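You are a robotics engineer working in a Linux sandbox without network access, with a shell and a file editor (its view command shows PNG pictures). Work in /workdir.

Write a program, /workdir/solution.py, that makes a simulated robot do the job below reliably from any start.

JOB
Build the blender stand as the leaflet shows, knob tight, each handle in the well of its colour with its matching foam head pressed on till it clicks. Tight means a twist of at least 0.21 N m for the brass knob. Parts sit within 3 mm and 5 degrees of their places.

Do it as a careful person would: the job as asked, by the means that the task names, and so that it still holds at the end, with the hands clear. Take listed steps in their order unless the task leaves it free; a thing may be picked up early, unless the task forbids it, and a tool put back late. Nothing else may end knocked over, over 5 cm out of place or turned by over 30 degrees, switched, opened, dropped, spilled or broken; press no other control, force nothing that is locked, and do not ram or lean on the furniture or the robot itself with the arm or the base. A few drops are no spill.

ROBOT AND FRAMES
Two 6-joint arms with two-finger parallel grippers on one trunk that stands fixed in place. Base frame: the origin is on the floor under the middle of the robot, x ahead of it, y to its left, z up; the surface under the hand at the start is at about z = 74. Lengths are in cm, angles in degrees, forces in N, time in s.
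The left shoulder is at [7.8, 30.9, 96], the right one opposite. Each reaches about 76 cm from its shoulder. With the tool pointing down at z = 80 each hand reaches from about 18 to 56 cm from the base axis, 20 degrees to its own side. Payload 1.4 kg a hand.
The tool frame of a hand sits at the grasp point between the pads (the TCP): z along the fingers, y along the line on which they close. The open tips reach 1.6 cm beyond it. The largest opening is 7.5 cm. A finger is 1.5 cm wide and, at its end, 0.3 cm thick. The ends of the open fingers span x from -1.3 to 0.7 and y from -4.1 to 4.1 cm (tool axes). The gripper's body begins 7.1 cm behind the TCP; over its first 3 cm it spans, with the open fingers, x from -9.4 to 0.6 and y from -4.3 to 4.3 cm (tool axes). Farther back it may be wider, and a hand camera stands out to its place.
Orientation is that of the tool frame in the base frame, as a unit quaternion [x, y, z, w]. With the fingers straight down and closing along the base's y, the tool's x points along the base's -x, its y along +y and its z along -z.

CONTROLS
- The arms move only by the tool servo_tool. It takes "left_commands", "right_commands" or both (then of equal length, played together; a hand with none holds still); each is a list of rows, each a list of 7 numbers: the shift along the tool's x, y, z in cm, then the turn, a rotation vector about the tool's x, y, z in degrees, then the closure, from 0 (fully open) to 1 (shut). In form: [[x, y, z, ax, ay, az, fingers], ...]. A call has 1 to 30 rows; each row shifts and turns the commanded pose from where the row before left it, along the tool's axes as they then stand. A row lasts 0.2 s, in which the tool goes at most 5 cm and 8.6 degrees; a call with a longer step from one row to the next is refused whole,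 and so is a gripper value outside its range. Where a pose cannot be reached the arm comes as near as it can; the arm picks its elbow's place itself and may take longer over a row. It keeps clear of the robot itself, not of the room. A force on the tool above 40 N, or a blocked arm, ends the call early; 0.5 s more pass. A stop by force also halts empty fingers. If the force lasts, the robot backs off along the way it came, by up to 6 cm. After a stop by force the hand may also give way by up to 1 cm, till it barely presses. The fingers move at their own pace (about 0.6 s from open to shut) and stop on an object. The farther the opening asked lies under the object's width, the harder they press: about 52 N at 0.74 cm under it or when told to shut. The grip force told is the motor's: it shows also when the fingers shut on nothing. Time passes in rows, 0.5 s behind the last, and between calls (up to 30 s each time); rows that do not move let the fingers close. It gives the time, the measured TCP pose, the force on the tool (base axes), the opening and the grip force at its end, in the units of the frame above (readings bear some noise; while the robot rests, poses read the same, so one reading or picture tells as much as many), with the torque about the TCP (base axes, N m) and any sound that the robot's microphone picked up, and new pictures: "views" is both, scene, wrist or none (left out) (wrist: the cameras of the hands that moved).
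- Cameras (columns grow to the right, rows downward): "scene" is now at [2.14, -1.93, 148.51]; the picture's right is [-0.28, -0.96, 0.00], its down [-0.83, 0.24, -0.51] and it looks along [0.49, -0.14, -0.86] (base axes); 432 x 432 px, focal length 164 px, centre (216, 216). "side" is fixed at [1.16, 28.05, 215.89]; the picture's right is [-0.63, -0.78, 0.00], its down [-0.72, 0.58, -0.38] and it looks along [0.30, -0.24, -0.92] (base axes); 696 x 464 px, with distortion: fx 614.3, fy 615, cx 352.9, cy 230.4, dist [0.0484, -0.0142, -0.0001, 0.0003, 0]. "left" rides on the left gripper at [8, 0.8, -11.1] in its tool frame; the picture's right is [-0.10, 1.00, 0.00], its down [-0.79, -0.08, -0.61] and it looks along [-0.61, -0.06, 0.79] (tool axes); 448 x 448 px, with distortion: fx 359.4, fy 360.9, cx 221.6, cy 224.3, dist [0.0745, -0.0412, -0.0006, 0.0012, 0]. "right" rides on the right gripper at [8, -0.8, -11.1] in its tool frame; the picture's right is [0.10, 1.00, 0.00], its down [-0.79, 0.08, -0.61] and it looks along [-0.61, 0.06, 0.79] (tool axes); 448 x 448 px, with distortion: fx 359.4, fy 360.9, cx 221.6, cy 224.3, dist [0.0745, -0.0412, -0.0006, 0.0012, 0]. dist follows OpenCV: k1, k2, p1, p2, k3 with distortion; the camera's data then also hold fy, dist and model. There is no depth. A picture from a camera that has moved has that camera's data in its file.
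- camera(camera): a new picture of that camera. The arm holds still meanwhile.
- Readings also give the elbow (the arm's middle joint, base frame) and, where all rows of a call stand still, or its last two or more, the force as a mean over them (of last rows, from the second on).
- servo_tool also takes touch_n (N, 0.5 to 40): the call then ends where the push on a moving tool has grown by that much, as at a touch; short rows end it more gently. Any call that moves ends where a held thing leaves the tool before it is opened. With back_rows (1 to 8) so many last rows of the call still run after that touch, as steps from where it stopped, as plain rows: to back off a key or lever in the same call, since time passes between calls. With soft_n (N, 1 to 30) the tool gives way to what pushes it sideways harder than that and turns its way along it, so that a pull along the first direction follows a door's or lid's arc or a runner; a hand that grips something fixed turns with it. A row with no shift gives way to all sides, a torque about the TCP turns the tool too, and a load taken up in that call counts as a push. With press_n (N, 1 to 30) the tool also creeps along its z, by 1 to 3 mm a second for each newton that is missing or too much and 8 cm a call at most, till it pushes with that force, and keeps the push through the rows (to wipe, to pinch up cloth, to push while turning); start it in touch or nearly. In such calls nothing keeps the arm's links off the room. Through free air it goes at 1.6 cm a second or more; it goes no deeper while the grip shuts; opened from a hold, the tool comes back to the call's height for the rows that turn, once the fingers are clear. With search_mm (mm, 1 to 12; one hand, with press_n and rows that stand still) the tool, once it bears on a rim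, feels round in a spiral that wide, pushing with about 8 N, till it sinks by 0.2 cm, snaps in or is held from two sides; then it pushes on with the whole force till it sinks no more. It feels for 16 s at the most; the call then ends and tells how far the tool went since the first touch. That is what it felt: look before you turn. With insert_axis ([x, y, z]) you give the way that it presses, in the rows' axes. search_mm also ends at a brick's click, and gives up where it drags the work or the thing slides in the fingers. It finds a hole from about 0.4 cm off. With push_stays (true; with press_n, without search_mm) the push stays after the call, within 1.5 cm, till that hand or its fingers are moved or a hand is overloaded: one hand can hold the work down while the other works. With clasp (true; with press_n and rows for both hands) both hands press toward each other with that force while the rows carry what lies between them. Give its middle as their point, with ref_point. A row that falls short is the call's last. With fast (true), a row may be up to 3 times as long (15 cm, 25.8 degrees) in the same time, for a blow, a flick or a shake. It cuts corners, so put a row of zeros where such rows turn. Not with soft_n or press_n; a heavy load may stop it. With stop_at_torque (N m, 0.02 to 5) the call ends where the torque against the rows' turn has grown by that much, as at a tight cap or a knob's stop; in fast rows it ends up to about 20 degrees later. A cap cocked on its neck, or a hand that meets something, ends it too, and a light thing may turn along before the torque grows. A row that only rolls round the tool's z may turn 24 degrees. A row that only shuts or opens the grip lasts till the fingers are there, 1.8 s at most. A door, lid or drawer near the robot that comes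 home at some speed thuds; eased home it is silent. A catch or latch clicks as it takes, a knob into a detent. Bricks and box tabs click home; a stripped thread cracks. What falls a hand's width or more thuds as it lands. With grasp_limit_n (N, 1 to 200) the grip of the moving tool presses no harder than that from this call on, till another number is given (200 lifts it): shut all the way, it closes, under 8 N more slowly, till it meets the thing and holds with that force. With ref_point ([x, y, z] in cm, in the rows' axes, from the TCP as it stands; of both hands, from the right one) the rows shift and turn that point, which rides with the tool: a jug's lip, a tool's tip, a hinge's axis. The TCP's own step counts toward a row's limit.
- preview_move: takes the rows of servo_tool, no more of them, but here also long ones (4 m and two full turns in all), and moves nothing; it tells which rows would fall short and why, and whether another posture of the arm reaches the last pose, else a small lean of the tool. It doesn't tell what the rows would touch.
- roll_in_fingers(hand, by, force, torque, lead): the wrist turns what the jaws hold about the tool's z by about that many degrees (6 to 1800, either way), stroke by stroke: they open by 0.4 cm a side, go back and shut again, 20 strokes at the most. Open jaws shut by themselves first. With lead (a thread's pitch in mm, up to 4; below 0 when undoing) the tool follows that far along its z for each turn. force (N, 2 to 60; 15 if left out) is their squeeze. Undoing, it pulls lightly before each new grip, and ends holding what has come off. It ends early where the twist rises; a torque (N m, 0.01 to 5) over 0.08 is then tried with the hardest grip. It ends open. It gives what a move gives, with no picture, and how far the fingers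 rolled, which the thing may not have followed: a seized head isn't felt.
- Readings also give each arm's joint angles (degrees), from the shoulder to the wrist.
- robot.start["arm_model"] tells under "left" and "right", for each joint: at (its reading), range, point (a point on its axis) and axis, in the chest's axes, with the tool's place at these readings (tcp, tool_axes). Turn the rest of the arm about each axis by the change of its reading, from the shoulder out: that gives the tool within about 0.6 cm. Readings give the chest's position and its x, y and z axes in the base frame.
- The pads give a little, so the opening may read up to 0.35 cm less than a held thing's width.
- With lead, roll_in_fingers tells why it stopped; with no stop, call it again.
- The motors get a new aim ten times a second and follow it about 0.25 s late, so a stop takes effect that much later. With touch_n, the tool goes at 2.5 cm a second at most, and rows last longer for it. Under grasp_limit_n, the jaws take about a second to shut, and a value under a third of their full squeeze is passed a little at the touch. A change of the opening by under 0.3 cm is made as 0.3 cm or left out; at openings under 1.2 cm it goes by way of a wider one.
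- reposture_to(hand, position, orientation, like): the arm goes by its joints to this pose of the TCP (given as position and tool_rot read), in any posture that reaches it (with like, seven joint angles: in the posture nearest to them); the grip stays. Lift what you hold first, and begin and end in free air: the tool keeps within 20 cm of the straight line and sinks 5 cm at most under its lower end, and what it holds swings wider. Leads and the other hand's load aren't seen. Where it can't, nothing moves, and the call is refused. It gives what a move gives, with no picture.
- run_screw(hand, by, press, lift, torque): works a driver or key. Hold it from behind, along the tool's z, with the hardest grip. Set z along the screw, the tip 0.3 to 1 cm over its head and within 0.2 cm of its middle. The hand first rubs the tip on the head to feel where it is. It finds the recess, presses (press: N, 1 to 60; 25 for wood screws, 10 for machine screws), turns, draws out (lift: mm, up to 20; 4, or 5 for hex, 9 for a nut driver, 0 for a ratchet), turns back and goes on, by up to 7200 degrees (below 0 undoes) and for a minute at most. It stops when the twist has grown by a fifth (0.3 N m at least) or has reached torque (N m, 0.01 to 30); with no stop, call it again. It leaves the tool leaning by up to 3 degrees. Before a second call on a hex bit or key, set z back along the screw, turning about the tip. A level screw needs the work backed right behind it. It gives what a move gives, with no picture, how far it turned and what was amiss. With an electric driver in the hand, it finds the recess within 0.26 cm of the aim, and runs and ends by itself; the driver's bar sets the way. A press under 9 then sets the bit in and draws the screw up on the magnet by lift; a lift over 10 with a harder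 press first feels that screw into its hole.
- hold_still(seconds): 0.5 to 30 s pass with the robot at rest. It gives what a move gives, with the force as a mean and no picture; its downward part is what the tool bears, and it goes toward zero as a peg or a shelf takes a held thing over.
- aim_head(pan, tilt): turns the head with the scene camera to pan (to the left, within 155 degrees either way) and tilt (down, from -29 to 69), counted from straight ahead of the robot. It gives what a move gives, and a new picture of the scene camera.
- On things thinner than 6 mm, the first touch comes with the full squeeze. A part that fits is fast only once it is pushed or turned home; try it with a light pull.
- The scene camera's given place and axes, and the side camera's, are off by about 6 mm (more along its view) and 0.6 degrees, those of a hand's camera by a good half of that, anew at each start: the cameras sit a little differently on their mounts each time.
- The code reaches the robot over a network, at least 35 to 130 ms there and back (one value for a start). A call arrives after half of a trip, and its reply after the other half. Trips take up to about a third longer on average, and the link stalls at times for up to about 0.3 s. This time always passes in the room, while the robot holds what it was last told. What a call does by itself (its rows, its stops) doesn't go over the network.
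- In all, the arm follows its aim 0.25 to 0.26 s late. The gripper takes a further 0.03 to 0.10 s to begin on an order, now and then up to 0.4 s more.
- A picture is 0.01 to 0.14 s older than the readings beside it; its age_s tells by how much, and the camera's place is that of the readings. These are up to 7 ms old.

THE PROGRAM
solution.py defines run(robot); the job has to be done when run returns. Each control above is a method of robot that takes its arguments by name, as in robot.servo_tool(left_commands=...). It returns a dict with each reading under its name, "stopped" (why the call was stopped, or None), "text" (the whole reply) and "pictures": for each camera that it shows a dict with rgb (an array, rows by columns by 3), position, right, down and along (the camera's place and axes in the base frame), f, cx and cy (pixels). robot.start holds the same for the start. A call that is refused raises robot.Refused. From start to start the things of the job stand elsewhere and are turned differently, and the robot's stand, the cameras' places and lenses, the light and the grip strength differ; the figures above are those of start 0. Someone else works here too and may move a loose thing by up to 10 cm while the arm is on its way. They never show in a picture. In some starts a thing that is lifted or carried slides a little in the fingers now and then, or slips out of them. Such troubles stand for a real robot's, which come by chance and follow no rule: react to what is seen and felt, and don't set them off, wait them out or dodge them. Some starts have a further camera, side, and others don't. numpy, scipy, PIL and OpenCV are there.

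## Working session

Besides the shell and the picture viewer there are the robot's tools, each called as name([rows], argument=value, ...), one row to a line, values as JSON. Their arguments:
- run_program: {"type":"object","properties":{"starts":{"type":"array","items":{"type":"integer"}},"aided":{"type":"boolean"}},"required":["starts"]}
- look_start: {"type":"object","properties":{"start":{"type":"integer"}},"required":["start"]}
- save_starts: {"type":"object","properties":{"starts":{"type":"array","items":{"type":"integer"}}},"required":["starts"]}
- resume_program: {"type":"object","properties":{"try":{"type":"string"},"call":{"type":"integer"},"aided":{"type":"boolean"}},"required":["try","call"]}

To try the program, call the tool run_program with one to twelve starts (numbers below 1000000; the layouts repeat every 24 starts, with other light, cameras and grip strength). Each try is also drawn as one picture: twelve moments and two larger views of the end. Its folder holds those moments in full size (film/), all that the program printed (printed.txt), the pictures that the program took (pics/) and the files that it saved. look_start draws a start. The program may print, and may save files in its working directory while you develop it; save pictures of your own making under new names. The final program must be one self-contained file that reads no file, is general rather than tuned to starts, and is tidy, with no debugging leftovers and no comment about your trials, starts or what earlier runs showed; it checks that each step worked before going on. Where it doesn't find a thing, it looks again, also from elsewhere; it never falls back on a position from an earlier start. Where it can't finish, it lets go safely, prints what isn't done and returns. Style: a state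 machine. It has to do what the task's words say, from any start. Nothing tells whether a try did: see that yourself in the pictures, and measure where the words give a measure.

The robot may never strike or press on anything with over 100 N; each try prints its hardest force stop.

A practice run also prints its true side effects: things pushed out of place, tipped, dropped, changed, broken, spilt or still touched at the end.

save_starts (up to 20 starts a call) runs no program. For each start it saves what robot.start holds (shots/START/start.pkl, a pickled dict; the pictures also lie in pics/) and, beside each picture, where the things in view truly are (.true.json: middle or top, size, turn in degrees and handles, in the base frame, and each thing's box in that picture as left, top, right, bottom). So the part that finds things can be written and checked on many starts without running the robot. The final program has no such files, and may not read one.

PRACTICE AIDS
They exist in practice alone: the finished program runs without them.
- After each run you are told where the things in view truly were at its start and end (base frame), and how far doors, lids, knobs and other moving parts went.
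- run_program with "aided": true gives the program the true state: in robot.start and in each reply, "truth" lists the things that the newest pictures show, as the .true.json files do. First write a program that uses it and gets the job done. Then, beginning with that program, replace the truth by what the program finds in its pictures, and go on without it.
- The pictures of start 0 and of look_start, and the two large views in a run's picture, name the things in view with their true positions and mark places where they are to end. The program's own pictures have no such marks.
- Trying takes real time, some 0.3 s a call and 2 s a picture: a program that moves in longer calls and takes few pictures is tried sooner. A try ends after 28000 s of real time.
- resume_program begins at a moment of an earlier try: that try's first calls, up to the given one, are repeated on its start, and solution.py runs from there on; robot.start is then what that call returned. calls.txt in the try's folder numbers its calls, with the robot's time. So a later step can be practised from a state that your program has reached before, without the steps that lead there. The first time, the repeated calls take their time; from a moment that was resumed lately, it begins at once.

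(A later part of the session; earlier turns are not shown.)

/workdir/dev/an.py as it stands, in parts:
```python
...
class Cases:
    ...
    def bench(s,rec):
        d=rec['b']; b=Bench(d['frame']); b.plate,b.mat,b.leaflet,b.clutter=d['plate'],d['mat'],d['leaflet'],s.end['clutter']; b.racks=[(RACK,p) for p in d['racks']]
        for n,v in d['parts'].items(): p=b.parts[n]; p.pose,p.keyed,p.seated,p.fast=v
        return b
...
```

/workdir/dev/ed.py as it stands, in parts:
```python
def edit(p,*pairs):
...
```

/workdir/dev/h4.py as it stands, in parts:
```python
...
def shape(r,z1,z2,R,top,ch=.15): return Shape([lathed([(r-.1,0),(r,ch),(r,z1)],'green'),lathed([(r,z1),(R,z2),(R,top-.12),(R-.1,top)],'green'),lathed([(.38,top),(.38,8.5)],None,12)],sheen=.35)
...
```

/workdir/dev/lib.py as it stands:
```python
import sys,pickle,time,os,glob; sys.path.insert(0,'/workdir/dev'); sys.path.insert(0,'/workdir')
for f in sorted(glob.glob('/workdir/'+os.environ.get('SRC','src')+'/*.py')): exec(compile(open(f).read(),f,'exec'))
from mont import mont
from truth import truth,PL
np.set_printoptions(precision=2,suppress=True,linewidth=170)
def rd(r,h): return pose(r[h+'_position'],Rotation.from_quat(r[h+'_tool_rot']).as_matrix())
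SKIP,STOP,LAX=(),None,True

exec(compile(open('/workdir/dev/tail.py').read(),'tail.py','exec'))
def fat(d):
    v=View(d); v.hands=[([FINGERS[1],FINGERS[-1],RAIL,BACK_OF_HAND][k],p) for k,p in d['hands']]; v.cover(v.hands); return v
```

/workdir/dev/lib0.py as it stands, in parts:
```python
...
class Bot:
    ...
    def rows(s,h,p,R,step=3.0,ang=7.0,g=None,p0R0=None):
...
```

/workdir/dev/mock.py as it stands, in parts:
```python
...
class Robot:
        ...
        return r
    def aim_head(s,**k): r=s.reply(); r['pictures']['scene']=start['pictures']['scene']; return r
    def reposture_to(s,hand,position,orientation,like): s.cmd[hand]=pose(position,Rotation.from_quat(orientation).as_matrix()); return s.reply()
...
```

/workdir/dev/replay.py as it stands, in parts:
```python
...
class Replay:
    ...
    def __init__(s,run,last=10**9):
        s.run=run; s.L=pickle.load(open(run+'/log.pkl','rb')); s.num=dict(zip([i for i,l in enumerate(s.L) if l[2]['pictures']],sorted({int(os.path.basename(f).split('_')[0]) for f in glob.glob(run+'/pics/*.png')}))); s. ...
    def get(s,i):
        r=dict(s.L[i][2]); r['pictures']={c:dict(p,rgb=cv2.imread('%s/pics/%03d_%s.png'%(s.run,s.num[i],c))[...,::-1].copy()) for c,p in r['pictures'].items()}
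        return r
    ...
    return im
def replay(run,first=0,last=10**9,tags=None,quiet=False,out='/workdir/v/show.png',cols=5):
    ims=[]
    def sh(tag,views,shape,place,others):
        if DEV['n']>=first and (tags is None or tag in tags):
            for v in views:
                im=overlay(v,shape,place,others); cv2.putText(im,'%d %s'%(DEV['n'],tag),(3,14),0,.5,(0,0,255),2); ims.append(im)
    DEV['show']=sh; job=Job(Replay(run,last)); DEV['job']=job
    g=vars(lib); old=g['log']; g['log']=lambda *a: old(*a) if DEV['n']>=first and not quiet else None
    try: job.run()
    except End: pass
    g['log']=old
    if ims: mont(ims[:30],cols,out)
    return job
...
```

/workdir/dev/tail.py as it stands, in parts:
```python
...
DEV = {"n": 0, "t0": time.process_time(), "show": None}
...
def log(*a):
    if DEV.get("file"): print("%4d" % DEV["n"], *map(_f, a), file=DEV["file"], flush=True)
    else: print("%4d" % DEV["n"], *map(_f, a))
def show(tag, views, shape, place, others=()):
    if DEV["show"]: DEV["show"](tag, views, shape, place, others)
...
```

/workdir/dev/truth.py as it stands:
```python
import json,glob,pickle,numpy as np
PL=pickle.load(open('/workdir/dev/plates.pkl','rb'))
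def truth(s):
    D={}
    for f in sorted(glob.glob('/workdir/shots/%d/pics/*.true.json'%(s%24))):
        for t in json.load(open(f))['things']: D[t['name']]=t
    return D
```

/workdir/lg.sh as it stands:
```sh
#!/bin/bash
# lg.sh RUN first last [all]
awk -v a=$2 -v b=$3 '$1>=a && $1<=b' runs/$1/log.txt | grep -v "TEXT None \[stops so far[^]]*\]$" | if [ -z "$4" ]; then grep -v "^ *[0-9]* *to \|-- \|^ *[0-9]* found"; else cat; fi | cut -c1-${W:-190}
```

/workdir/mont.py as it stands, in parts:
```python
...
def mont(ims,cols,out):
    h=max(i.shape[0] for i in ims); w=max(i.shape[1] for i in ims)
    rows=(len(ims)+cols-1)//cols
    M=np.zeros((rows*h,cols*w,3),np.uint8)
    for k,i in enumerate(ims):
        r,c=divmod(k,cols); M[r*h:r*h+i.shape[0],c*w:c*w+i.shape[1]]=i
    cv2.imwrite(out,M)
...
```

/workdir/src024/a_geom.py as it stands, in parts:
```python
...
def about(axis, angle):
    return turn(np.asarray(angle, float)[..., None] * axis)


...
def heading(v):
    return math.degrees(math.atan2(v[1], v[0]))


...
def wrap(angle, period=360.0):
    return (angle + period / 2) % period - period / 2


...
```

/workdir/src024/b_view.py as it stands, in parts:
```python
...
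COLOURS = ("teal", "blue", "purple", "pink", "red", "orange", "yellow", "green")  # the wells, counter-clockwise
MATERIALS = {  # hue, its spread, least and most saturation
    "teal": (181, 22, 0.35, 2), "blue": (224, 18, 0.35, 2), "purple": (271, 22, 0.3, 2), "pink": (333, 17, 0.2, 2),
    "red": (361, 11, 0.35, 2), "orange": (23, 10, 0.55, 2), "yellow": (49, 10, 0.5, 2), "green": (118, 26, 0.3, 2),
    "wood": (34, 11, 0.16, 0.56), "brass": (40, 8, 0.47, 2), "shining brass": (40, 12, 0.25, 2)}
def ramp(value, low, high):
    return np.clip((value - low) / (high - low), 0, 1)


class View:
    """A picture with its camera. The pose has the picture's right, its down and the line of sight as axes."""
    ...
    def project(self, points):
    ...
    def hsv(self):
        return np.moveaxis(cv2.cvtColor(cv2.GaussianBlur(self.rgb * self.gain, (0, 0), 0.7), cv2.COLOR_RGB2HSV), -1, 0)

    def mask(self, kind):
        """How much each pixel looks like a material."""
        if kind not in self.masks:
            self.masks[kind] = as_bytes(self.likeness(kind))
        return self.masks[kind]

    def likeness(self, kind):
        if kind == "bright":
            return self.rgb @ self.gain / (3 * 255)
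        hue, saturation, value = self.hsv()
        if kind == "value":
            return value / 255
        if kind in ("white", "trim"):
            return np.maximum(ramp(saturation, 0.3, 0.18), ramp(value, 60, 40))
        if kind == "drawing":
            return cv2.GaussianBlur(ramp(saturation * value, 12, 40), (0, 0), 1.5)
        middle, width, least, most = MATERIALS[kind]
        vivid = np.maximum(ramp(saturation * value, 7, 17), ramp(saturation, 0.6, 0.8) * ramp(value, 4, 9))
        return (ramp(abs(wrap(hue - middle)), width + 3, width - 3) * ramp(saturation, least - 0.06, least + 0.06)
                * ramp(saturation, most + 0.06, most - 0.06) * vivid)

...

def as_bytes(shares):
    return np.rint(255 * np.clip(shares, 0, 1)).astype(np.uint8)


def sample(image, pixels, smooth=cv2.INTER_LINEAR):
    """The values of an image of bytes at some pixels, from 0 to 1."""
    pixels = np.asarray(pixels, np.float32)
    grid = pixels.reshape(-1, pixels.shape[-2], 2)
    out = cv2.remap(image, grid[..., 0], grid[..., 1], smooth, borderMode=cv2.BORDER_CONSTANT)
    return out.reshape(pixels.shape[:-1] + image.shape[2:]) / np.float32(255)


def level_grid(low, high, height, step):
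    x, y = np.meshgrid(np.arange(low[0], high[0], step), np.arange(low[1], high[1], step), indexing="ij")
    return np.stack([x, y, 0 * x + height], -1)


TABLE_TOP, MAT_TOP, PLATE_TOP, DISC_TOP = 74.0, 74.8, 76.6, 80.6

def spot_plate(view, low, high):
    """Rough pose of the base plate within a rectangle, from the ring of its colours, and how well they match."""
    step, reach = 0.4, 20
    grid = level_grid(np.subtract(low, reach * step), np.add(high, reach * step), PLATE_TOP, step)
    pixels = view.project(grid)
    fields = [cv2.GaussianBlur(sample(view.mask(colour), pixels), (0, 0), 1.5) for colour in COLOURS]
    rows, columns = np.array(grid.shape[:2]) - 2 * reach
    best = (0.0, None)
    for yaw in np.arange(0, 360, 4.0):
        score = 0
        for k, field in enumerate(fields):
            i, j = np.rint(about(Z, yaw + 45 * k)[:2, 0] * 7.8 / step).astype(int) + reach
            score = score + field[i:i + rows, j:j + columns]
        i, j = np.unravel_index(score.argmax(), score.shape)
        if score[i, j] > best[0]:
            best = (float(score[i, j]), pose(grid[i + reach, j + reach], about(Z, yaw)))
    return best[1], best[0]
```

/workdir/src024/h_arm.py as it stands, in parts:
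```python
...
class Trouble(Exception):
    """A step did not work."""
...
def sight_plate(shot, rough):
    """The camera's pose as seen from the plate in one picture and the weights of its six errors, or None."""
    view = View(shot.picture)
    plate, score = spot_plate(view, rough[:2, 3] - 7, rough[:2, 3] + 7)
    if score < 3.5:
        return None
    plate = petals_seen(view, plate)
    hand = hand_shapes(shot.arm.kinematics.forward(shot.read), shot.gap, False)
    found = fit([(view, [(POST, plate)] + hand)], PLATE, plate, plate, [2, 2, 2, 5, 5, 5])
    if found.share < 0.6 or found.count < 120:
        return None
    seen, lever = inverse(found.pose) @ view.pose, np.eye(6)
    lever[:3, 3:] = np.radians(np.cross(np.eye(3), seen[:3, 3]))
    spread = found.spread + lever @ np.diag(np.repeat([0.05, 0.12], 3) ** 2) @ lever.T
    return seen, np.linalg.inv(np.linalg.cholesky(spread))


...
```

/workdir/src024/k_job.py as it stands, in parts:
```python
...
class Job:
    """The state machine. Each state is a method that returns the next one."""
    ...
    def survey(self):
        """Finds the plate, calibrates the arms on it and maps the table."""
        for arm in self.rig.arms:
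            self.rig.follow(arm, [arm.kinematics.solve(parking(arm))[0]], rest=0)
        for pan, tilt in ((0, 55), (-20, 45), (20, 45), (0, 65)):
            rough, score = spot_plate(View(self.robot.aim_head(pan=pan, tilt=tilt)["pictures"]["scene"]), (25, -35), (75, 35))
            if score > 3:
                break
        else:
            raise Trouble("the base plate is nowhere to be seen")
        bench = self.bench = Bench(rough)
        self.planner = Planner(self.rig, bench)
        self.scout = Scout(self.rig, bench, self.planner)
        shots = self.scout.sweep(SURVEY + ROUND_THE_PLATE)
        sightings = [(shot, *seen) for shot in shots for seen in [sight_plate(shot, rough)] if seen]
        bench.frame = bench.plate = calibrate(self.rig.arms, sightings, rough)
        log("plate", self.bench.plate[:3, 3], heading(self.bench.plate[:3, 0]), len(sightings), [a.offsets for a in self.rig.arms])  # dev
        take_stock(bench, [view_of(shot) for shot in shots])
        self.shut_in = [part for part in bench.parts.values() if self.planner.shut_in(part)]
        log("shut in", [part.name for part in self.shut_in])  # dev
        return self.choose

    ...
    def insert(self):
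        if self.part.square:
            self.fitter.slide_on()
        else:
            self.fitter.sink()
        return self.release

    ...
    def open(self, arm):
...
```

View /workdir/runs/024_start110/film.png

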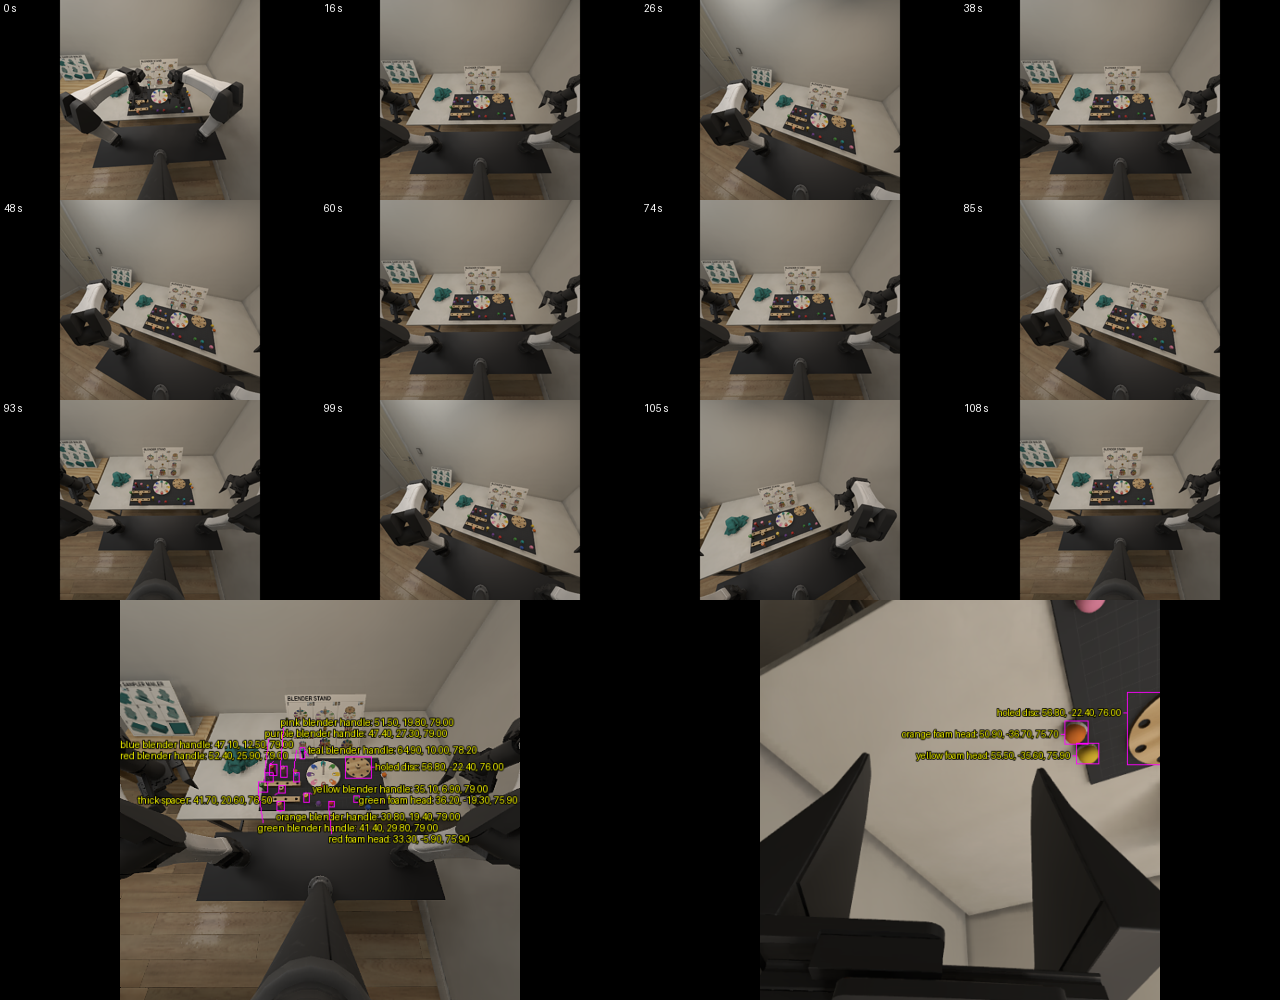

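```bash
cd /workdir/dev && cat > t62.py <<'EOF'
"""score of the plate in the first head pictures of all runs"""
from replay import *
ims=[]; rows=[]
for run in sorted(glob.glob('/workdir/runs/0[12]*_start*')):
    if not os.path.exists(run+'/log.pkl'): continue
    try: R=Replay(run)
    except Exception as e: continue
    idx=[i for i,l in enumerate(R.L) if l[0]=='aim_head'][:4]
    if not idx: continue
    sc=[]
    for i in idx:
        v=View(R.get(i)['pictures']['scene']); p,s=spot_plate(v,(25,-35),(75,35)); sc.append((round(s,2),p[:2,3].round(1).tolist(),round(heading(p[:3,0]))))
    rows.append((sc[0][0],os.path.basename(run),sc,run,idx[0]))
rows.sort()
for r in rows: print(r[1],r[2])
for r in rows[:7]+rows[-1:]:
    v=View(Replay(r[3]).get(r[4])['pictures']['scene']); p,s=spot_plate(v,(25,-35),(75,35)); c=np.rint(v.project(np.array([51,-2,76.6]))).astype(int)
    im=cv2.resize(v.rgb[c[1]-35:c[1]+35,c[0]-35:c[0]+35,::-1],(330,330),interpolation=cv2.INTER_CUBIC); cv2.putText(im,'%s %.2f'%(r[1],r[0]),(3,14),0,.5,(0,0,255),2); ims.append(im)
mont(ims,4,'/workdir/v/show.png')
EOF
timeout 550 python t62.py | cut -c1-200
```

```text
024_start110 [(2.24, [57.8, 33.8], 68), (2.31, [51.4, -2.2], 0), (2.31, [51.8, -1.4], 0), (2.19, [51.4, -1.4], 0)]
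022_start78 [(3.43, [55.8, -1.4], 0)]
023_start118 [(3.46, [57.4, -11.0], 0)]
022_start80 [(3.56, [61.4, -3.0], 0)]
023_start107 [(3.73, [52.6, -2.2], 0)]
023_start104 [(3.85, [60.2, -2.2], 0)]
022_start92 [(4.07, [51.8, 3.0], 0)]
015_start13 [(4.29, [46.6, -12.2], 0)]
019_start49 [(4.31, [56.2, -6.2], 0)]
017_start41 [(4.33, [46.2, -12.2], 0)]
016_start13 [(4.36, [46.6, -12.2], 0)]
010_start3 [(4.38, [51.4, -8.2], 0)]
015_start3 [(4.45, [51.0, -8.2], 0)]
013_start3 [(4.48, [51.0, -8.2], 0)]
022_start90 [(4.55, [45.8, -1.4], 0)]
023_start82 [(4.55, [51.4, 8.2], 0)]
022_start87 [(4.69, [56.2, -2.6], 0)]
017_start36 [(4.82, [47.0, 1.8], 0)]
017_start15 [(4.85, [56.6, -2.6], 0)]
015_start18 [(4.88, [45.8, -2.2], 0)]
023_start88 [(4.94, [59.4, 7.8], 0)]
016_start18 [(4.97, [45.8, -2.2], 0)]
019_start65 [(4.97, [46.6, -11.0], 0)]
023_start86 [(5.03, [51.4, -1.4], 0)]
022_start77 [(5.08, [45.8, -5.8], 0)]
023_start96 [(5.15, [46.6, -6.6], 0)]
017_start6 [(5.22, [55.8, -1.4], 0)]
019_start51 [(5.22, [50.6, -5.8], 0)]
024_start106 [(5.3, [49.4, 7.8], 0)]
019_start59 [(5.31, [51.4, -3.4], 0)]
019_start62 [(5.38, [50.6, -1.8], 0)]
021_start62 [(5.38, [50.6, -1.8], 0)]
022_start95 [(5.39, [46.2, -5.8], 0)]
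022_start81 [(5.4, [50.2, 3.8], 0)]
015_start20 [(5.41, [51.8, 1.8], 0)]
016_start20 [(5.41, [51.8, 1.8], 0)]
023_start98 [(5.44, [50.6, -1.8], 0)]
019_start64 [(5.52, [61.4, 7.8], 0)]
022_start91 [(5.55, [50.6, -7.4], 0)]
019_start48 [(5.59, [46.2, -7.0], 0)]
022_start85 [(5.59, [45.0, -11.8], 0)]
015_start9 [(5.6, [51.0, 2.6], 0)]
016_start9 [(5.6, [51.0, 2.6], 0)]
020_start64 [(5.61, [61.4, 7.8], 0)]
021_start64 [(5.62, [61.4, 7.8], 0)]
019_start50 [(5.69, [50.6, -1.0], 0)]
019_start58 [(5.7, [51.8, 8.2], 0)]
016_start4 [(5.76, [46.6, -6.6], 0)]
019_start52 [(5.77, [45.8, -6.2], 0)]
023_start109 [(5.77, [46.6, -11.8], 0)]
023_start100 [(5.9, [46.6, -7.4], 0)]
019_start60 [(5.92, [46.2, 3.4], 0)]
022_start79 [(5.97, [47.4, 2.6], 0)]
023_start97 [(6.07, [56.6, -6.6], 0)]
022_start93 [(6.08, [46.6, -7.8], 0)]
016_start0 [(6.15, [46.2, -7.4], 0)]
019_start70 [(6.41, [56.2, -11.4], 0)]
013_start7 [(6.45, [45.8, 1.4], 0)]
015_start7 [(6.45, [45.8, 1.4], 0)]
023_start114 [(6.45, [45.4, -2.2], 0)]
```

View /workdir/v/show.png

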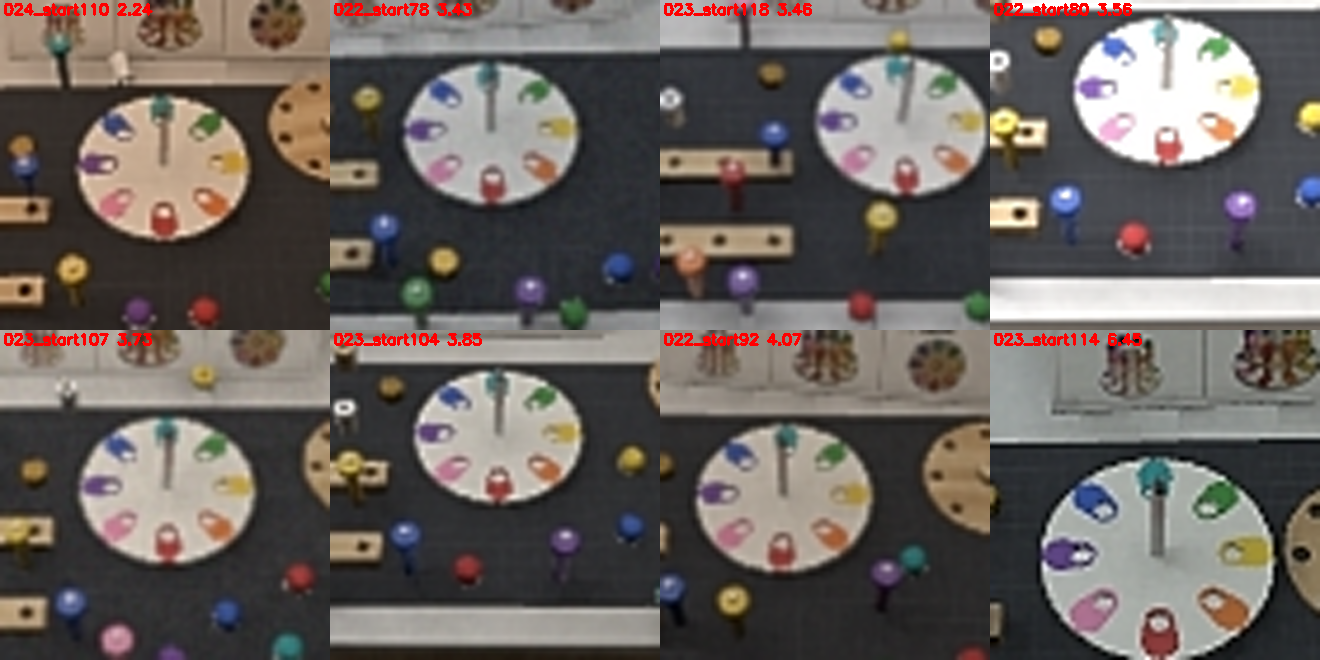

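```bash
cd /workdir/dev && cat > t63.py <<'EOF'
"""plate spotting variants in the head pictures: true score and best false score"""
from replay import *
def balance(pictures):
    pixels = np.vstack([np.asarray(p["rgb"], float)[::4, ::4].reshape(-1, 3) for p in pictures])
    pixels = pixels[pixels.max(1) < 252]
    return 170 / np.median(pixels[pixels.min(1) >= np.percentile(pixels.min(1), 70)], 0)
def field_soft(view,colour):
    hue,sat,val=view.hsv(); m,w,least,_=MATERIALS[colour]
    return as_bytes(ramp(abs(wrap(hue-m)),w+8,w)*ramp(sat,0.4*least,0.7*least+0.03)*ramp(val,50,80))
def scores(view,masks,true):
    step,reach=0.4,20
    grid=level_grid(np.subtract((25,-35),8),np.add((75,35),8),PLATE_TOP,step); px=view.project(grid)
    F=[cv2.GaussianBlur(sample(m,px),(0,0),1.5) for m in masks]; rows,cols=np.array(grid.shape[:2])-40; S=np.zeros((rows,cols))
    for yaw in np.arange(0,360,4.):
        s=0
        for k,f in enumerate(F):
            i,j=np.rint(about(Z,yaw+45*k)[:2,0]*7.8/step).astype(int)+reach; s=s+f[i:i+rows,j:j+cols]
        S=np.maximum(S,s)
    near=np.linalg.norm(grid[20:-20,20:-20,:2]-true,axis=-1)<4.5
    return S[near].max(),S[~near].max()
seen=set(); out=[]
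for run in sorted(glob.glob('/workdir/runs/0[12]*_start*')):
    n=int(run.split('start')[1])
    if n in seen or not os.path.exists(run+'/log.pkl'): continue
    R=Replay(run); idx=[i for i,l in enumerate(R.L) if l[0]=='aim_head'][:4]
    if not idx: continue
    seen.add(n)
    for i in idx:
        p=R.get(i)['pictures']['scene']; g=balance([p]); v0,v1=View(p),View(p,g); T=np.array(PL[n%24][:2],float)
        out.append((n,g,scores(v0,[v0.mask(c) for c in COLOURS],T),scores(v1,[v1.mask(c) for c in COLOURS],T),scores(v1,[field_soft(v1,c) for c in COLOURS],T)))
out.sort(key=lambda r:r[2][0])
for n,g,a,b,c in out[:14]: print(n,g,np.array(a),np.array(b),np.array(c))
for k in (2,3,4): print('true min %.2f  false max %.2f'%(min(r[k][0] for r in out),max(r[k][1] for r in out)))
print(len(out),'cast r/b',np.percentile([r[1][2]/r[1][0] for r in out],[0,10,50,90,100]))
EOF
grep -n "PL" truth.py | head -3; timeout 550 python t63.py | cut -c1-200
```

```text
2:PL=pickle.load(open('/workdir/dev/plates.pkl','rb'))Traceback (most recent call last):
  File "/workdir/dev/t63.py", line 30, in <module>
    out.append((n,g,scores(v0,[v0.mask(c) for c in COLOURS],T),scores(v1,[v1.mask(c) for c in COLOURS],T),scores(v1,[field_soft(v1,c) for c in COLOURS],T)))
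                    ~~~~~~^^^^^^^^^^^^^^^^^^^^^^^^^^^^^^^^^^^^
  File "/workdir/dev/t63.py", line 19, in scores
    near=np.linalg.norm(grid[20:-20,20:-20,:2]-true,axis=-1)<4.5
                        ~~~~~~~~~~~~~~~~~~~~~~^~~~~
ValueError: operands could not be broadcast together with shapes (125,175,2) (2,4) 
```

```bash
cd /workdir && grep -h "^ *[0-9]* plate" runs/0{19,22,23,24}*/log.txt | cut -c1-60 | awk '{print $7}' | sort -n | uniq -c; W=200 ./lg.sh 024_start106 100 760 | grep -v "stroke\|hover\|held\|pick \|put \|observer\|press " | cut -c1-190 | head -120
```

```text
     16 16
     20 17
      1 18
 108 PRINT Trouble: INJECTED at the check of the spacer.
 113 inspect spacer [51.38 7.90 76.69] slope 0.01 yaw 2.56 share 0.94 51 like 0.71 [0.01 0.01 0.01] [1.66 1.66 1.66]
 123 grasp: miss [-0.04 0.03 0.07 -0.04 -0.20 -0.13] gap 2.63 of 2.80 force [-0.50 -0.48 3.75] moved [-0.03 0.16 0.08 -0.21 -0.41 0.02] sag [-0.15 -0.17 0.29 -0.23 0.21 -0.09]
 125   sight: change [0.03 0.16 0.06 0.07 -0.09 -0.04] share 1.00 16 at [0.18 0.17 -0.05 0.21 -0.05 2.11] [0.10 4.00]
 126   sight: change [0.01 0.00 0.00 -0.13 0.13 -0.01] share 1.00 16 at [0.18 0.18 -0.05 0.09 0.10 2.07] [0.10 4.00]
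 130 check spacer [0.02 -0.01 0.04] slope 0.02 yaw -0.12 share 1.00 18 sz 0.03 [0.10 0.10]
 135 inspect disc [52.30 -11.71 74.74] slope 0.09 yaw -1.11 share 0.92 178 like 0.88 [0.09 0.09 0.09] [1.79 1.79 1.79]
 144 grasp: miss [-0.02 0.02 0.02 0.14 0.10 0.17] gap 3.09 of 3.20 force [-0.57 -0.39 4.01] moved [0.01 0.01 0.02 -0.04 -0.09 -0.04] sag [-0.19 -0.21 0.00 0.10 0.06 -0.03]
 153   sight: change [-0.03 -0.04 0.00 -0.19 0.22 0.17] share 0.95 311 at [-0.08 -0.12 8.74 -0.43 0.32 0.33] [0.10 0.10]
 157   sight: change [0.02 -0.04 0.01 0.02 0.14 -0.05] share 0.90 321 at [0.04 -0.02 8.04 0.02 0.11 -0.03] [0.10 0.10]
 181 PRINT Trouble: INJECTED at the check of the disc.
 186 inspect disc [51.46 7.90 79.95] slope 0.38 yaw -0.18 share 0.97 170 like 0.90 [0.38 31.61 0.20] [1.87 0.89 1.78]
 195 grasp: miss [0.05 0.02 -0.03 0.14 0.13 0.08] gap 3.07 of 3.20 force [-5.87 2.58 1.90] moved [-0.03 0.01 0.03 -0.01 0.12 0.08] sag [0.06 0.22 -0.27 0.10 -0.02 0.13]
 197   sight: change [-0.01 0.05 0.02 0.14 -0.14 -0.05] share 0.89 216 at [0.03 -0.02 0.03 0.08 -0.02 -0.51] [0.10 4.00]
 198   sight: change [-0.00 -0.00 -0.01 0.06 0.09 -0.09] share 0.89 215 at [0.03 -0.02 0.03 -0.03 -0.28 -0.49] [0.10 4.00]
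 202 check disc [0.09 -0.04 0.05] slope 0.16 yaw -0.07 share 0.85 183 sz 0.01 [0.10 0.10]
 207 inspect sleeve [30.90 32.23 74.94] slope 0.05 yaw 44.33 share 1.00 85 like 0.85 [0.05 0.05 0.05] [1.85 1.85 1.85]
 216 grasp: miss [0.01 0.07 -0.07 0.11 0.08 0.12] gap 2.05 of 2.20 force [1.98 0.23 2.57] moved [0.03 -0.00 0.01 0.06 -0.14 0.03] sag [0.01 0.12 -0.11 -0.14 0.02 0.30]
 223   sight: change [0.02 0.07 0.03 -0.05 -0.32 -0.17] share 0.97 87 at [0.01 0.05 6.63 -0.10 -0.13 -0.49] [0.10 0.10]
 228   sight: change [-0.04 -0.03 -0.01 -0.21 -0.36 -0.37] share 0.97 89 at [0.02 -0.10 5.71 -0.46 -0.31 -0.27] [0.10 0.10]
 248 PRINT Trouble: INJECTED at the check of the sleeve.
 253 inspect sleeve [51.43 7.98 82.14] slope 1.07 yaw 0.37 share 0.89 50 like 0.48 [1.07 13.04 6.76 11.37 53.47 6.83] [1.27 0.81 1.23 1.18 0.50 1.19]
 262 grasp: miss [-0.08 -0.01 0.05 0.07 0.14 0.02] gap 2.05 of 2.20 force [-7.79 3.23 1.30] moved [0.04 -0.07 0.09 0.43 0.34 -0.15] sag [0.15 0.21 -0.27 0.25 0.01 0.14]
 264   sight: change [0.04 -0.02 -0.05 0.40 0.09 -0.03] share 0.97 38 at [0.07 -0.04 0.03 0.29 -0.04 0.44] [0.10 0.10]
 265   sight: change [-0.01 -0.00 -0.00 -0.18 0.23 -0.04] share 0.97 34 at [0.07 -0.04 0.02 0.11 0.19 0.40] [0.10 0.10]
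 269 check sleeve [0.04 -0.01 0.04] slope 0.09 yaw 0.16 share 0.96 91 sz 0.01 [0.10 0.10]
 274 inspect knob [53.67 21.64 74.84] slope 0.00 yaw 0.00 share 0.92 141 like 0.83 [0.00 0.00 0.00] [1.75 1.74 1.74]
 283 grasp: miss [-0.04 -0.03 0.01 0.12 -0.16 -0.18] gap 2.91 of 2.96 force [-7.51 1.11 3.23] moved [0.00 -0.01 0.03 0.05 0.09 0.08] sag [0.07 0.24 -0.29 0.25 -0.03 0.19]
 291   sight: change [0.12 -0.04 -0.19 -0.12 -0.80 0.00] share 0.90 96 at [0.22 -0.10 2.59 -0.09 -0.99 -0.28] [0.10 0.10]
 296   sight: change [-0.01 0.08 0.08 0.08 0.11 -0.00] share 0.90 94 at [0.07 0.10 1.76 0.08 0.02 -0.15] [0.10 0.10]
 304   turner 60.00 -60.00
 433    TEXT stopped in row 16 (left hand): the torque grew by the amount asked; the commanded pose is now the measured one [stopped in row 16 (left hand): the torque grew by the amount aske
 461   wring [0 -0.16 0.12 0.15 0.20 0.22 0.15 0.22 0.25 0.19 0.27 0.25 0.28 0.34 0.37 0.33 0.29 0.36 0.34 0.31 0.35 0.40] drag 0.12 F [3.26 -2.55 15.82] turned 11.75 miss [0.40 -0.04 0.84 -
 464 PRINT Trouble: INJECTED at the check of the knob.
 468 inspect knob [51.29 7.95 86.57] slope 0.57 yaw 0.00 share 0.90 167 like 0.47 [0.57 25.67 0.00 39.24 85.26 147.56 178.48 31.56] [1.38 0.57 0.73 0.59 0.83 0.50 0.38 0.41]
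 477 grasp: miss [0.14 -0.03 -0.18 0.09 0.14 0.02] gap 2.83 of 2.96 force [1.68 -1.09 3.35] moved [0.01 0.03 -0.00 -0.10 -0.00 -0.01] sag [-0.09 0.01 -0.05 -0.00 -0.01 0.02]
 479   stand moved [-0.03 -0.04 -0.00 0.00 0.00 -1.35] 0.93 272
 479   sight: change [0.04 -0.01 0.02 -1.18 -0.63 0.00] share 0.89 109 at [-0.06 0.04 0.07 -0.34 0.02 1.34] [0.10 0.10]
 480   sight: change [0.01 0.00 -0.00 0.13 0.05 0.00] share 0.90 111 at [-0.05 0.04 0.07 -0.21 0.05 1.33] [0.10 0.10]
 481   turner 60.00 -60.00
 484    TEXT stopped in row 4 (left hand): the torque grew by the amount asked; the commanded pose is now the measured one [stopped in row 4 (left hand): the torque grew by the amount asked;
 521   wring [0 -0.11 -0.06 -0.01 0.06 -0.01 0.07 0.03 0.09 0.09 0.07 0.14 0.11 0.18 0.18 0.20 0.22 0.26 0.26 0.27 0.29 0.35 0.27 0.24 0.26 0.24 0.31 0.36 0.34 0.37 0.36] drag 0.10 F [0.34 -
 525 check knob [-0.01 0.02 0.05] slope 0.12 yaw 0.05 share 0.87 89 sz 0.02 [0.10 4.00]
 529 inspect teal handle [53.59 38.02 74.90] slope 0.01 yaw 0.00 share 0.86 101 like 0.73 [0.01 0.01 0.01 0.00 96.61 0.01] [1.58 1.59 1.59 1.23 0.71 1.59]
 538 grasp: miss [0.03 -0.00 -0.01 0.30 -0.03 0.25] gap 2.44 of 2.50 force [-6.17 -0.80 1.33] moved [-0.04 -0.02 0.02 0.07 -0.05 0.06] sag [0.01 0.05 -0.06 0.07 0.03 0.27]
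 546   sight: change [-0.07 -0.09 -0.06 -0.24 1.39 -0.00] share 0.89 129 at [-0.17 -0.09 5.86 -0.20 1.54 0.07] [0.10 0.10]
 551   sight: change [-0.01 0.08 0.02 -0.22 0.10 0.00] share 0.86 123 at [-0.10 0.16 4.91 -0.11 0.09 0.21] [0.10 0.10]
 573 PRINT Trouble: INJECTED at the check of the teal handle.
 578 inspect teal handle [57.65 7.71 76.17] slope 0.18 yaw -0.00 share 0.86 66 like 0.61 [0.18 2.57 0.00 40.99 111.42 0.00] [1.47 1.33 0.52 0.69 0.84 0.54]
 587 grasp: miss [-0.08 -0.03 0.00 -0.02 -0.19 -0.00] gap 2.44 of 2.50 force [3.60 -1.46 5.30] moved [-0.02 -0.01 0.04 0.03 -0.13 -0.08] sag [0.02 -0.06 0.58 -0.49 0.10 0.21]
 589   sight: change [0.01 -0.03 0.02 -0.69 -0.04 0.00] share 0.87 45 at [0.03 -0.06 -0.06 -1.53 0.70 0.01] [0.10 0.10]
 590   sight: change [-0.02 -0.03 -0.00 -0.18 0.13 -0.00] share 0.77 41 at [0.01 -0.09 -0.06 -1.70 0.82 0.01] [0.10 0.10]
 594 check teal handle [0.06 -0.04 -0.07] slope 1.28 yaw 1.26 share 0.85 70 sz 0.02 [0.10 0.10]
 599 inspect red handle [39.49 43.53 74.64] slope 85.04 yaw 10.70 share 0.94 141 like 0.90 [85.04 85.08 3.29] [1.74 1.74 0.41]
 608 grasp: miss [-0.09 0.01 -0.00 -0.02 -0.03 0.00] gap 2.47 of 2.50 force [1.55 2.50 1.36] moved [0.05 -0.03 0.02 0.24 0.17 -0.03] sag [-0.07 0.40 -0.48 0.18 0.16 0.21]
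 617   sight: change [0.05 -0.05 0.03 0.16 -0.13 -0.00] share 0.88 146 at [-0.01 0.02 5.82 0.09 0.19 -0.06] [0.10 0.10]
 621   sight: change [-0.04 -0.01 -0.01 -0.14 -0.07 -0.00] share 0.90 151 at [-0.08 0.00 4.86 -0.15 0.16 -0.09] [0.10 0.10]
 644 check red handle [0.09 0.03 -0.07] slope 0.76 yaw 44.61 share 0.91 116 sz 0.01 [0.10 0.10]
 649 inspect teal head [43.55 -26.71 74.76] slope 22.39 yaw -0.52 share 0.91 132 like 0.88 [22.46 22.35 22.39] [1.68 1.68 1.69]
 658 grasp: miss [0.10 -0.03 0.04 0.27 -0.00 -0.22] gap 2.60 of 2.79 force [-2.43 0.37 2.39] moved [-0.03 -0.01 0.00 0.02 -0.06 -0.19] sag [0.38 -1.09 1.00 0.16 -0.03 0.07]
 666   handle [0.04 -0.11 -0.03 -0.84 0.16] 0.91 59
 666   sight: change [-0.09 -0.24 -0.09 0.40 1.00 0.00] share 0.85 58 at [-0.10 -0.23 2.20 0.36 1.29 0.20] [0.10 0.10]
 671   handle [0.04 -0.09 -0.06 -0.77 -0.21] 0.91 63
 671   sight: change [-0.05 -0.11 0.02 0.54 0.48 0.00] share 0.87 47 at [-0.04 -0.16 1.20 0.60 0.44 -0.10] [0.10 0.10]
 679    TEXT None [heard: snap]
 682 PRINT Trouble: INJECTED at the check of the teal head.
 687 inspect teal head [57.45 8.01 84.29] slope 3.36 yaw 0.03 share 0.87 122 like 0.94 [3.36 21.96 0.00] [1.70 -0.01 0.00]
 696 grasp: miss [-0.07 -0.05 -0.00 0.15 0.08 0.25] gap 2.60 of 2.79 force [1.50 -0.79 2.64] moved [-0.35 0.00 0.11 -0.00 -0.71 -0.01] sag [0.00 0.09 -0.10 0.10 0.07 0.17]
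 698   handle [0.05 -0.08 -0.03 -0.18 0.00] 0.98 51
 698   sight: change [0.13 -0.11 -0.26 0.74 -1.15 0.00] share 0.88 77 at [0.07 -0.02 0.05 -0.31 -5.80 0.05] [0.10 0.10]
 699   handle [0.05 -0.07 -0.03 -0.23 0.03] 0.98 46
 699   sight: change [0.01 0.00 -0.01 0.38 0.04 0.00] share 0.86 79 at [0.07 -0.02 0.04 0.07 -5.76 0.07] [0.10 0.10]
 706 check teal head [-0.03 -0.05 0.02] slope 2.31 yaw 0.92 share 0.87 118 sz 0.02 [0.10 0.10]
 711 inspect red head [31.37 17.45 74.96] slope 0.00 yaw -0.00 share 0.75 116 like 0.90 [0.00 0.00 0.00] [1.65 1.65 1.66]
 721 grasp: miss [0.12 -0.01 -0.01 -0.06 0.31 0.11] gap 2.57 of 2.79 force [-3.56 -6.44 2.23] moved [-0.09 -0.01 0.08 -0.02 -0.07 -0.20] sag [0.84 -0.63 0.76 -0.04 0.03 0.34]
 729   handle [0.11 0.10 -0.03 0.95 0.83] 0.90 92
 729   sight: change [0.21 0.10 -0.19 0.34 -0.33 -0.00] share 0.87 76 at [0.12 0.17 1.86 0.36 -0.36 -0.05] [0.10 0.10]
 733   handle [0.12 0.11 -0.01 0.92 0.72] 0.95 75
 733   sight: change [-0.04 0.07 0.13 -0.24 -0.14 -0.00] share 0.90 75 at [-0.18 -0.02 1.24 -0.35 0.22 0.11] [0.10 0.10]
 740   PECK 1
 743   handle [0.07 0.09 -0.01 1.40 0.82] 0.88 80
 743   sight: change [-0.08 -0.03 -0.14 0.06 0.03 -0.00] share 0.91 82 at [-0.08 -0.07 1.31 0.02 0.35 0.09] [0.10 0.10]
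 753    TEXT None [heard: snap]
 757 check red head [0.07 0.02 0.04] slope 1.88 yaw -15.67 share 0.84 102 sz 0.02 [0.10 0.10]
 759 PRINT The stand is built.
 759 cpu 161.27 sim 1525.80
```

```bash
cd /workdir/dev && sed -i 's/T=np.array(PL\[n%24\]\[:2\],float)/T=PL[n%24][:2,3]/' t63.py && timeout 550 python t63.py | cut -c1-200
```

```text
110 [1.13 1.28 1.48] [2.08 2.24] [4.32 2.39] [6.94 2.86]
110 [1.2  1.38 1.62] [2.19 2.04] [4.28 2.46] [6.93 2.89]
110 [1.13 1.29 1.5 ] [2.31 2.13] [4.78 2.36] [7.18 2.75]
110 [1.1  1.27 1.47] [2.31 2.24] [5.12 2.34] [7.2  2.76]
78 [1.24 1.23 1.24] [3.43 2.68] [3.45 2.68] [6.64 2.82]
118 [1.16 1.16 1.16] [3.46 1.9 ] [3.44 1.91] [6.81 2.82]
80 [0.79 0.8  0.81] [3.56 1.9 ] [3.19 1.9 ] [6.19 2.93]
107 [1.08 1.13 1.19] [3.73 2.23] [3.59 2.39] [6.79 3.  ]
104 [1.17 1.2  1.25] [3.85 1.87] [3.53 1.91] [6.47 2.22]
92 [1.33 1.39 1.5 ] [4.07 2.34] [3.94 2.06] [6.93 2.73]
13 [1.43 1.36 1.38] [4.29 2.45] [4.47 2.39] [7.12 2.55]
49 [1.27 1.23 1.23] [4.31 1.91] [4.36 1.92] [7.1  2.31]
41 [0.93 0.96 1.01] [4.33 1.97] [4.12 1.98] [7.07 2.51]
3 [0.96 1.01 1.06] [4.38 2.43] [4.31 2.31] [6.99 2.75]
true min 2.08  false max 2.76
true min 3.19  false max 2.77
true min 6.19  false max 3.10
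53 cast r/b [0.9  0.97 1.07 1.19 1.35]
```

```bash
cd /workdir/dev && python - <<'EOF'
import sys; sys.path.insert(0,'/workdir/dev')
from ed import edit
edit('b_view.py','''        middle, width, least, most = MATERIALS[kind]
        vivid''','''        middle, width, least, most = MATERIALS[kind.removeprefix("faint ")]
        if kind.startswith("faint "):  # a patch of a few pixels, blurred into the white round it
            return (ramp(abs(wrap(hue - middle)), width + 8, width) * ramp(saturation, 0.4 * least, 0.7 * least + 0.03)
                    * ramp(value, 50, 80))
        vivid''',
'''def as_bytes(shares):''','''def white_balance(pictures):
    """Gains that take the cast out of the brighter parts of some pictures, which are walls, table and paper."""
    pixels = np.vstack([np.asarray(picture["rgb"], float)[::4, ::4].reshape(-1, 3) for picture in pictures])
    pixels = pixels[pixels.max(1) < 252]
    return 170 / np.median(pixels[pixels.min(1) >= np.percentile(pixels.min(1), 70)], 0)


def as_bytes(shares):''',
'def spot_plate(view, low, high):','def spot_plate(view, low, high, shade=""):',
'view.mask(colour), pixels), (0, 0), 1.5)','view.mask(shade + colour), pixels), (0, 0), 1.5)')
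edit('k_job.py','''            rough, score = spot_plate(View(self.robot.aim_head(pan=pan, tilt=tilt)["pictures"]["scene"]), (25, -35), (75, 35))
            if score > 3:
''','''            picture = self.robot.aim_head(pan=pan, tilt=tilt)["pictures"]["scene"]
            rough, score = spot_plate(View(picture, white_balance([picture])), (25, -35), (75, 35), "faint ")
            if score > 4.2:
''','''        sightings = [(shot, *seen)''','''        for arm in self.rig.arms:
            arm.gain = white_balance([shot.picture for shot in shots if shot.arm is arm])
        sightings = [(shot, *seen)''',
'''        bench.frame = bench.plate = calibrate''','''        if min(sum(shot.arm is arm for shot, _, _ in sightings) for arm in self.rig.arms) < 4:
            raise Trouble("the hands' cameras don't see enough of the base plate")
        bench.frame = bench.plate = calibrate''')
edit('h_arm.py','    view = View(shot.picture)\n    plate, score','    view = View(shot.picture, shot.arm.gain)\n    plate, score')
EOF
python --version; cat > t64.py <<'EOF'
"""survey replay: sightings, gains, finds"""
from replay import *
import lib
for run in sys.argv[1:]:
    print(run); n=[int(l.split()[0]) for l in open('/workdir/runs/'+run+'/log.txt') if ' plate ' in l][0]
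    logs=[]; old=vars(lib)['log']
    job=Job(Replay('/workdir/runs/'+run,n)); DEV['job']=job; vars(lib)['log']=lambda *a: logs.append(a)
    job.survey(); vars(lib)['log']=old
    new={a[1]:a for a in logs if a[0]=='found'}; P=[a for a in logs if a[0]=='plate'][0]
    print('  new',P[1],round(P[2],2),P[3],[a.gain for a in job.rig.arms]); print('  old',[l for l in open('/workdir/runs/'+run+'/log.txt') if ' plate ' in l][0][11:45])
    for l in open('/workdir/runs/'+run+'/log.txt'):
        m=re.match(r' *\d+ found (.*) (\d\.\d\d) \[(.*)\] (.*)',l)
        if m and (m[1] not in new or np.linalg.norm(np.array(m[3].split(),float)-new[m[1]][3])>1): print('  DIFF',l.strip(),new.get(m[1]))
EOF
(timeout 550 python t64.py 023_start118 022_start92 023_start107 > /tmp/a1.txt 2>&1 &  timeout 550 python t64.py 022_start80 022_start78 024_start106 > /tmp/a2.txt 2>&1; wait); cat /tmp/a1.txt /tmp/a2.txt | cut -c1-200
```

```text
Python 3.13.15
023_start118
  new [ 56.68 -12.99  76.59] -1.07 16 [array([0.87, 0.86, 0.85]), array([0.98, 1.  , 1.02])]
  old [56.68 -12.99 76.59] -1.06 16 [[-0
022_start92
  new [50.44  1.9  76.6 ] -1.44 16 [array([0.96, 0.99, 1.04]), array([1.05, 1.05, 1.09])]
  old [50.41 1.90 76.60] -1.44 16 [[-1.1
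023_start107
  new [50.91 -2.03 76.6 ] -0.18 16 [array([0.83, 0.87, 0.95]), array([0.98, 1.01, 1.05])]
  old [50.91 -2.03 76.60] -0.18 16 [[-0.
022_start80
  new [60.71 -2.24 76.59] -0.24 17 [array([0.95, 0.95, 0.98]), array([0.9 , 0.9 , 0.93])]
  old [60.76 -2.29 76.59] -0.29 17 [[0.3
022_start78
  new [55.92 -1.26 76.59] 0.79 17 [array([1.  , 1.06, 1.1 ]), array([0.89, 1.01, 1.09])]
  old [55.98 -1.17 76.58] 0.86 16 [[1.33
024_start106
  new [51.42  7.98 76.59] 0.26 17 [array([0.9 , 0.91, 0.9 ]), array([0.85, 0.86, 0.85])]
  old [51.42 7.99 76.59] 0.26 17 [[0.40 
```

save_starts(starts=[200,201,202,203,204,205,206,207,208,209,210,211,212,213,214,215,216,217,218,219])

```text
shots/200: start.pkl, pics/000_scene.true.json, pics/000_right.true.json, pics/000_left.true.json, pics/000_side.true.json
shots/201: start.pkl, pics/000_scene.true.json, pics/000_right.true.json, pics/000_left.true.json, pics/000_side.true.json
shots/202: start.pkl, pics/000_scene.true.json, pics/000_right.true.json, pics/000_left.true.json, pics/000_side.true.json
shots/203: start.pkl, pics/000_scene.true.json, pics/000_right.true.json, pics/000_left.true.json, pics/000_side.true.json
shots/204: start.pkl, pics/000_scene.true.json, pics/000_right.true.json, pics/000_left.true.json, pics/000_side.true.json
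shots/205: start.pkl, pics/000_scene.true.json, pics/000_right.true.json, pics/000_left.true.json, pics/000_side.true.json
shots/206: start.pkl, pics/000_scene.true.json, pics/000_right.true.json, pics/000_left.true.json, pics/000_side.true.json
shots/207: start.pkl, pics/000_scene.true.json, pics/000_right.true.json, pics/000_left.true.json, pics/000_side.true.json
shots/208: start.pkl, pics/000_scene.true.json, pics/000_right.true.json, pics/000_left.true.json, pics/000_side.true.json
shots/209: start.pkl, pics/000_scene.true.json, pics/000_right.true.json, pics/000_left.true.json, pics/000_side.true.json
shots/210: start.pkl, pics/000_scene.true.json, pics/000_right.true.json, pics/000_left.true.json, pics/000_side.true.json
shots/211: start.pkl, pics/000_scene.true.json, pics/000_right.true.json, pics/000_left.true.json, pics/000_side.true.json
shots/212: start.pkl, pics/000_scene.true.json, pics/000_right.true.json, pics/000_left.true.json, pics/000_side.true.json
shots/213: start.pkl, pics/000_scene.true.json, pics/000_right.true.json, pics/000_left.true.json, pics/000_side.true.json
shots/214: start.pkl, pics/000_scene.true.json, pics/000_right.true.json, pics/000_left.true.json, pics/000_side.true.json
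shots/215: start.pkl, pics/000_scene.true.json, pics/000_right.true.json, pics/000_left.true.json, pics/000_side.true.json
shots/216: start.pkl, pics/000_scene.true.json, pics/000_right.true.json, pics/000_left.true.json, pics/000_side.true.json
shots/217: start.pkl, pics/000_scene.true.json, pics/000_right.true.json, pics/000_left.true.json, pics/000_side.true.json
shots/218: start.pkl, pics/000_scene.true.json, pics/000_right.true.json, pics/000_left.true.json, pics/000_side.true.json
shots/219: start.pkl, pics/000_scene.true.json, pics/000_right.true.json, pics/000_left.true.json, pics/000_side.true.json
```

save_starts(starts=[220,221,222,223,224,225,226,227,228,229,230,231,232,233,234,235,236,237,238,239])

```text
shots/220: start.pkl, pics/000_scene.true.json, pics/000_right.true.json, pics/000_left.true.json, pics/000_side.true.json
shots/221: start.pkl, pics/000_scene.true.json, pics/000_right.true.json, pics/000_left.true.json, pics/000_side.true.json
shots/222: start.pkl, pics/000_scene.true.json, pics/000_right.true.json, pics/000_left.true.json, pics/000_side.true.json
shots/223: start.pkl, pics/000_scene.true.json, pics/000_right.true.json, pics/000_left.true.json, pics/000_side.true.json
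shots/224: start.pkl, pics/000_scene.true.json, pics/000_right.true.json, pics/000_left.true.json, pics/000_side.true.json
shots/225: start.pkl, pics/000_scene.true.json, pics/000_right.true.json, pics/000_left.true.json, pics/000_side.true.json
shots/226: start.pkl, pics/000_scene.true.json, pics/000_right.true.json, pics/000_left.true.json, pics/000_side.true.json
shots/227: start.pkl, pics/000_scene.true.json, pics/000_right.true.json, pics/000_left.true.json, pics/000_side.true.json
shots/228: start.pkl, pics/000_scene.true.json, pics/000_right.true.json, pics/000_left.true.json, pics/000_side.true.json
shots/229: start.pkl, pics/000_scene.true.json, pics/000_right.true.json, pics/000_left.true.json, pics/000_side.true.json
shots/230: start.pkl, pics/000_scene.true.json, pics/000_right.true.json, pics/000_left.true.json, pics/000_side.true.json
shots/231: start.pkl, pics/000_scene.true.json, pics/000_right.true.json, pics/000_left.true.json, pics/000_side.true.json
shots/232: start.pkl, pics/000_scene.true.json, pics/000_right.true.json, pics/000_left.true.json, pics/000_side.true.json
shots/233: start.pkl, pics/000_scene.true.json, pics/000_right.true.json, pics/000_left.true.json, pics/000_side.true.json
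shots/234: start.pkl, pics/000_scene.true.json, pics/000_right.true.json, pics/000_left.true.json, pics/000_side.true.json
shots/235: start.pkl, pics/000_scene.true.json, pics/000_right.true.json, pics/000_left.true.json, pics/000_side.true.json
shots/236: start.pkl, pics/000_scene.true.json, pics/000_right.true.json, pics/000_left.true.json, pics/000_side.true.json
shots/237: start.pkl, pics/000_scene.true.json, pics/000_right.true.json, pics/000_left.true.json, pics/000_side.true.json
shots/238: start.pkl, pics/000_scene.true.json, pics/000_right.true.json, pics/000_left.true.json, pics/000_side.true.json
shots/239: start.pkl, pics/000_scene.true.json, pics/000_right.true.json, pics/000_left.true.json, pics/000_side.true.json
```

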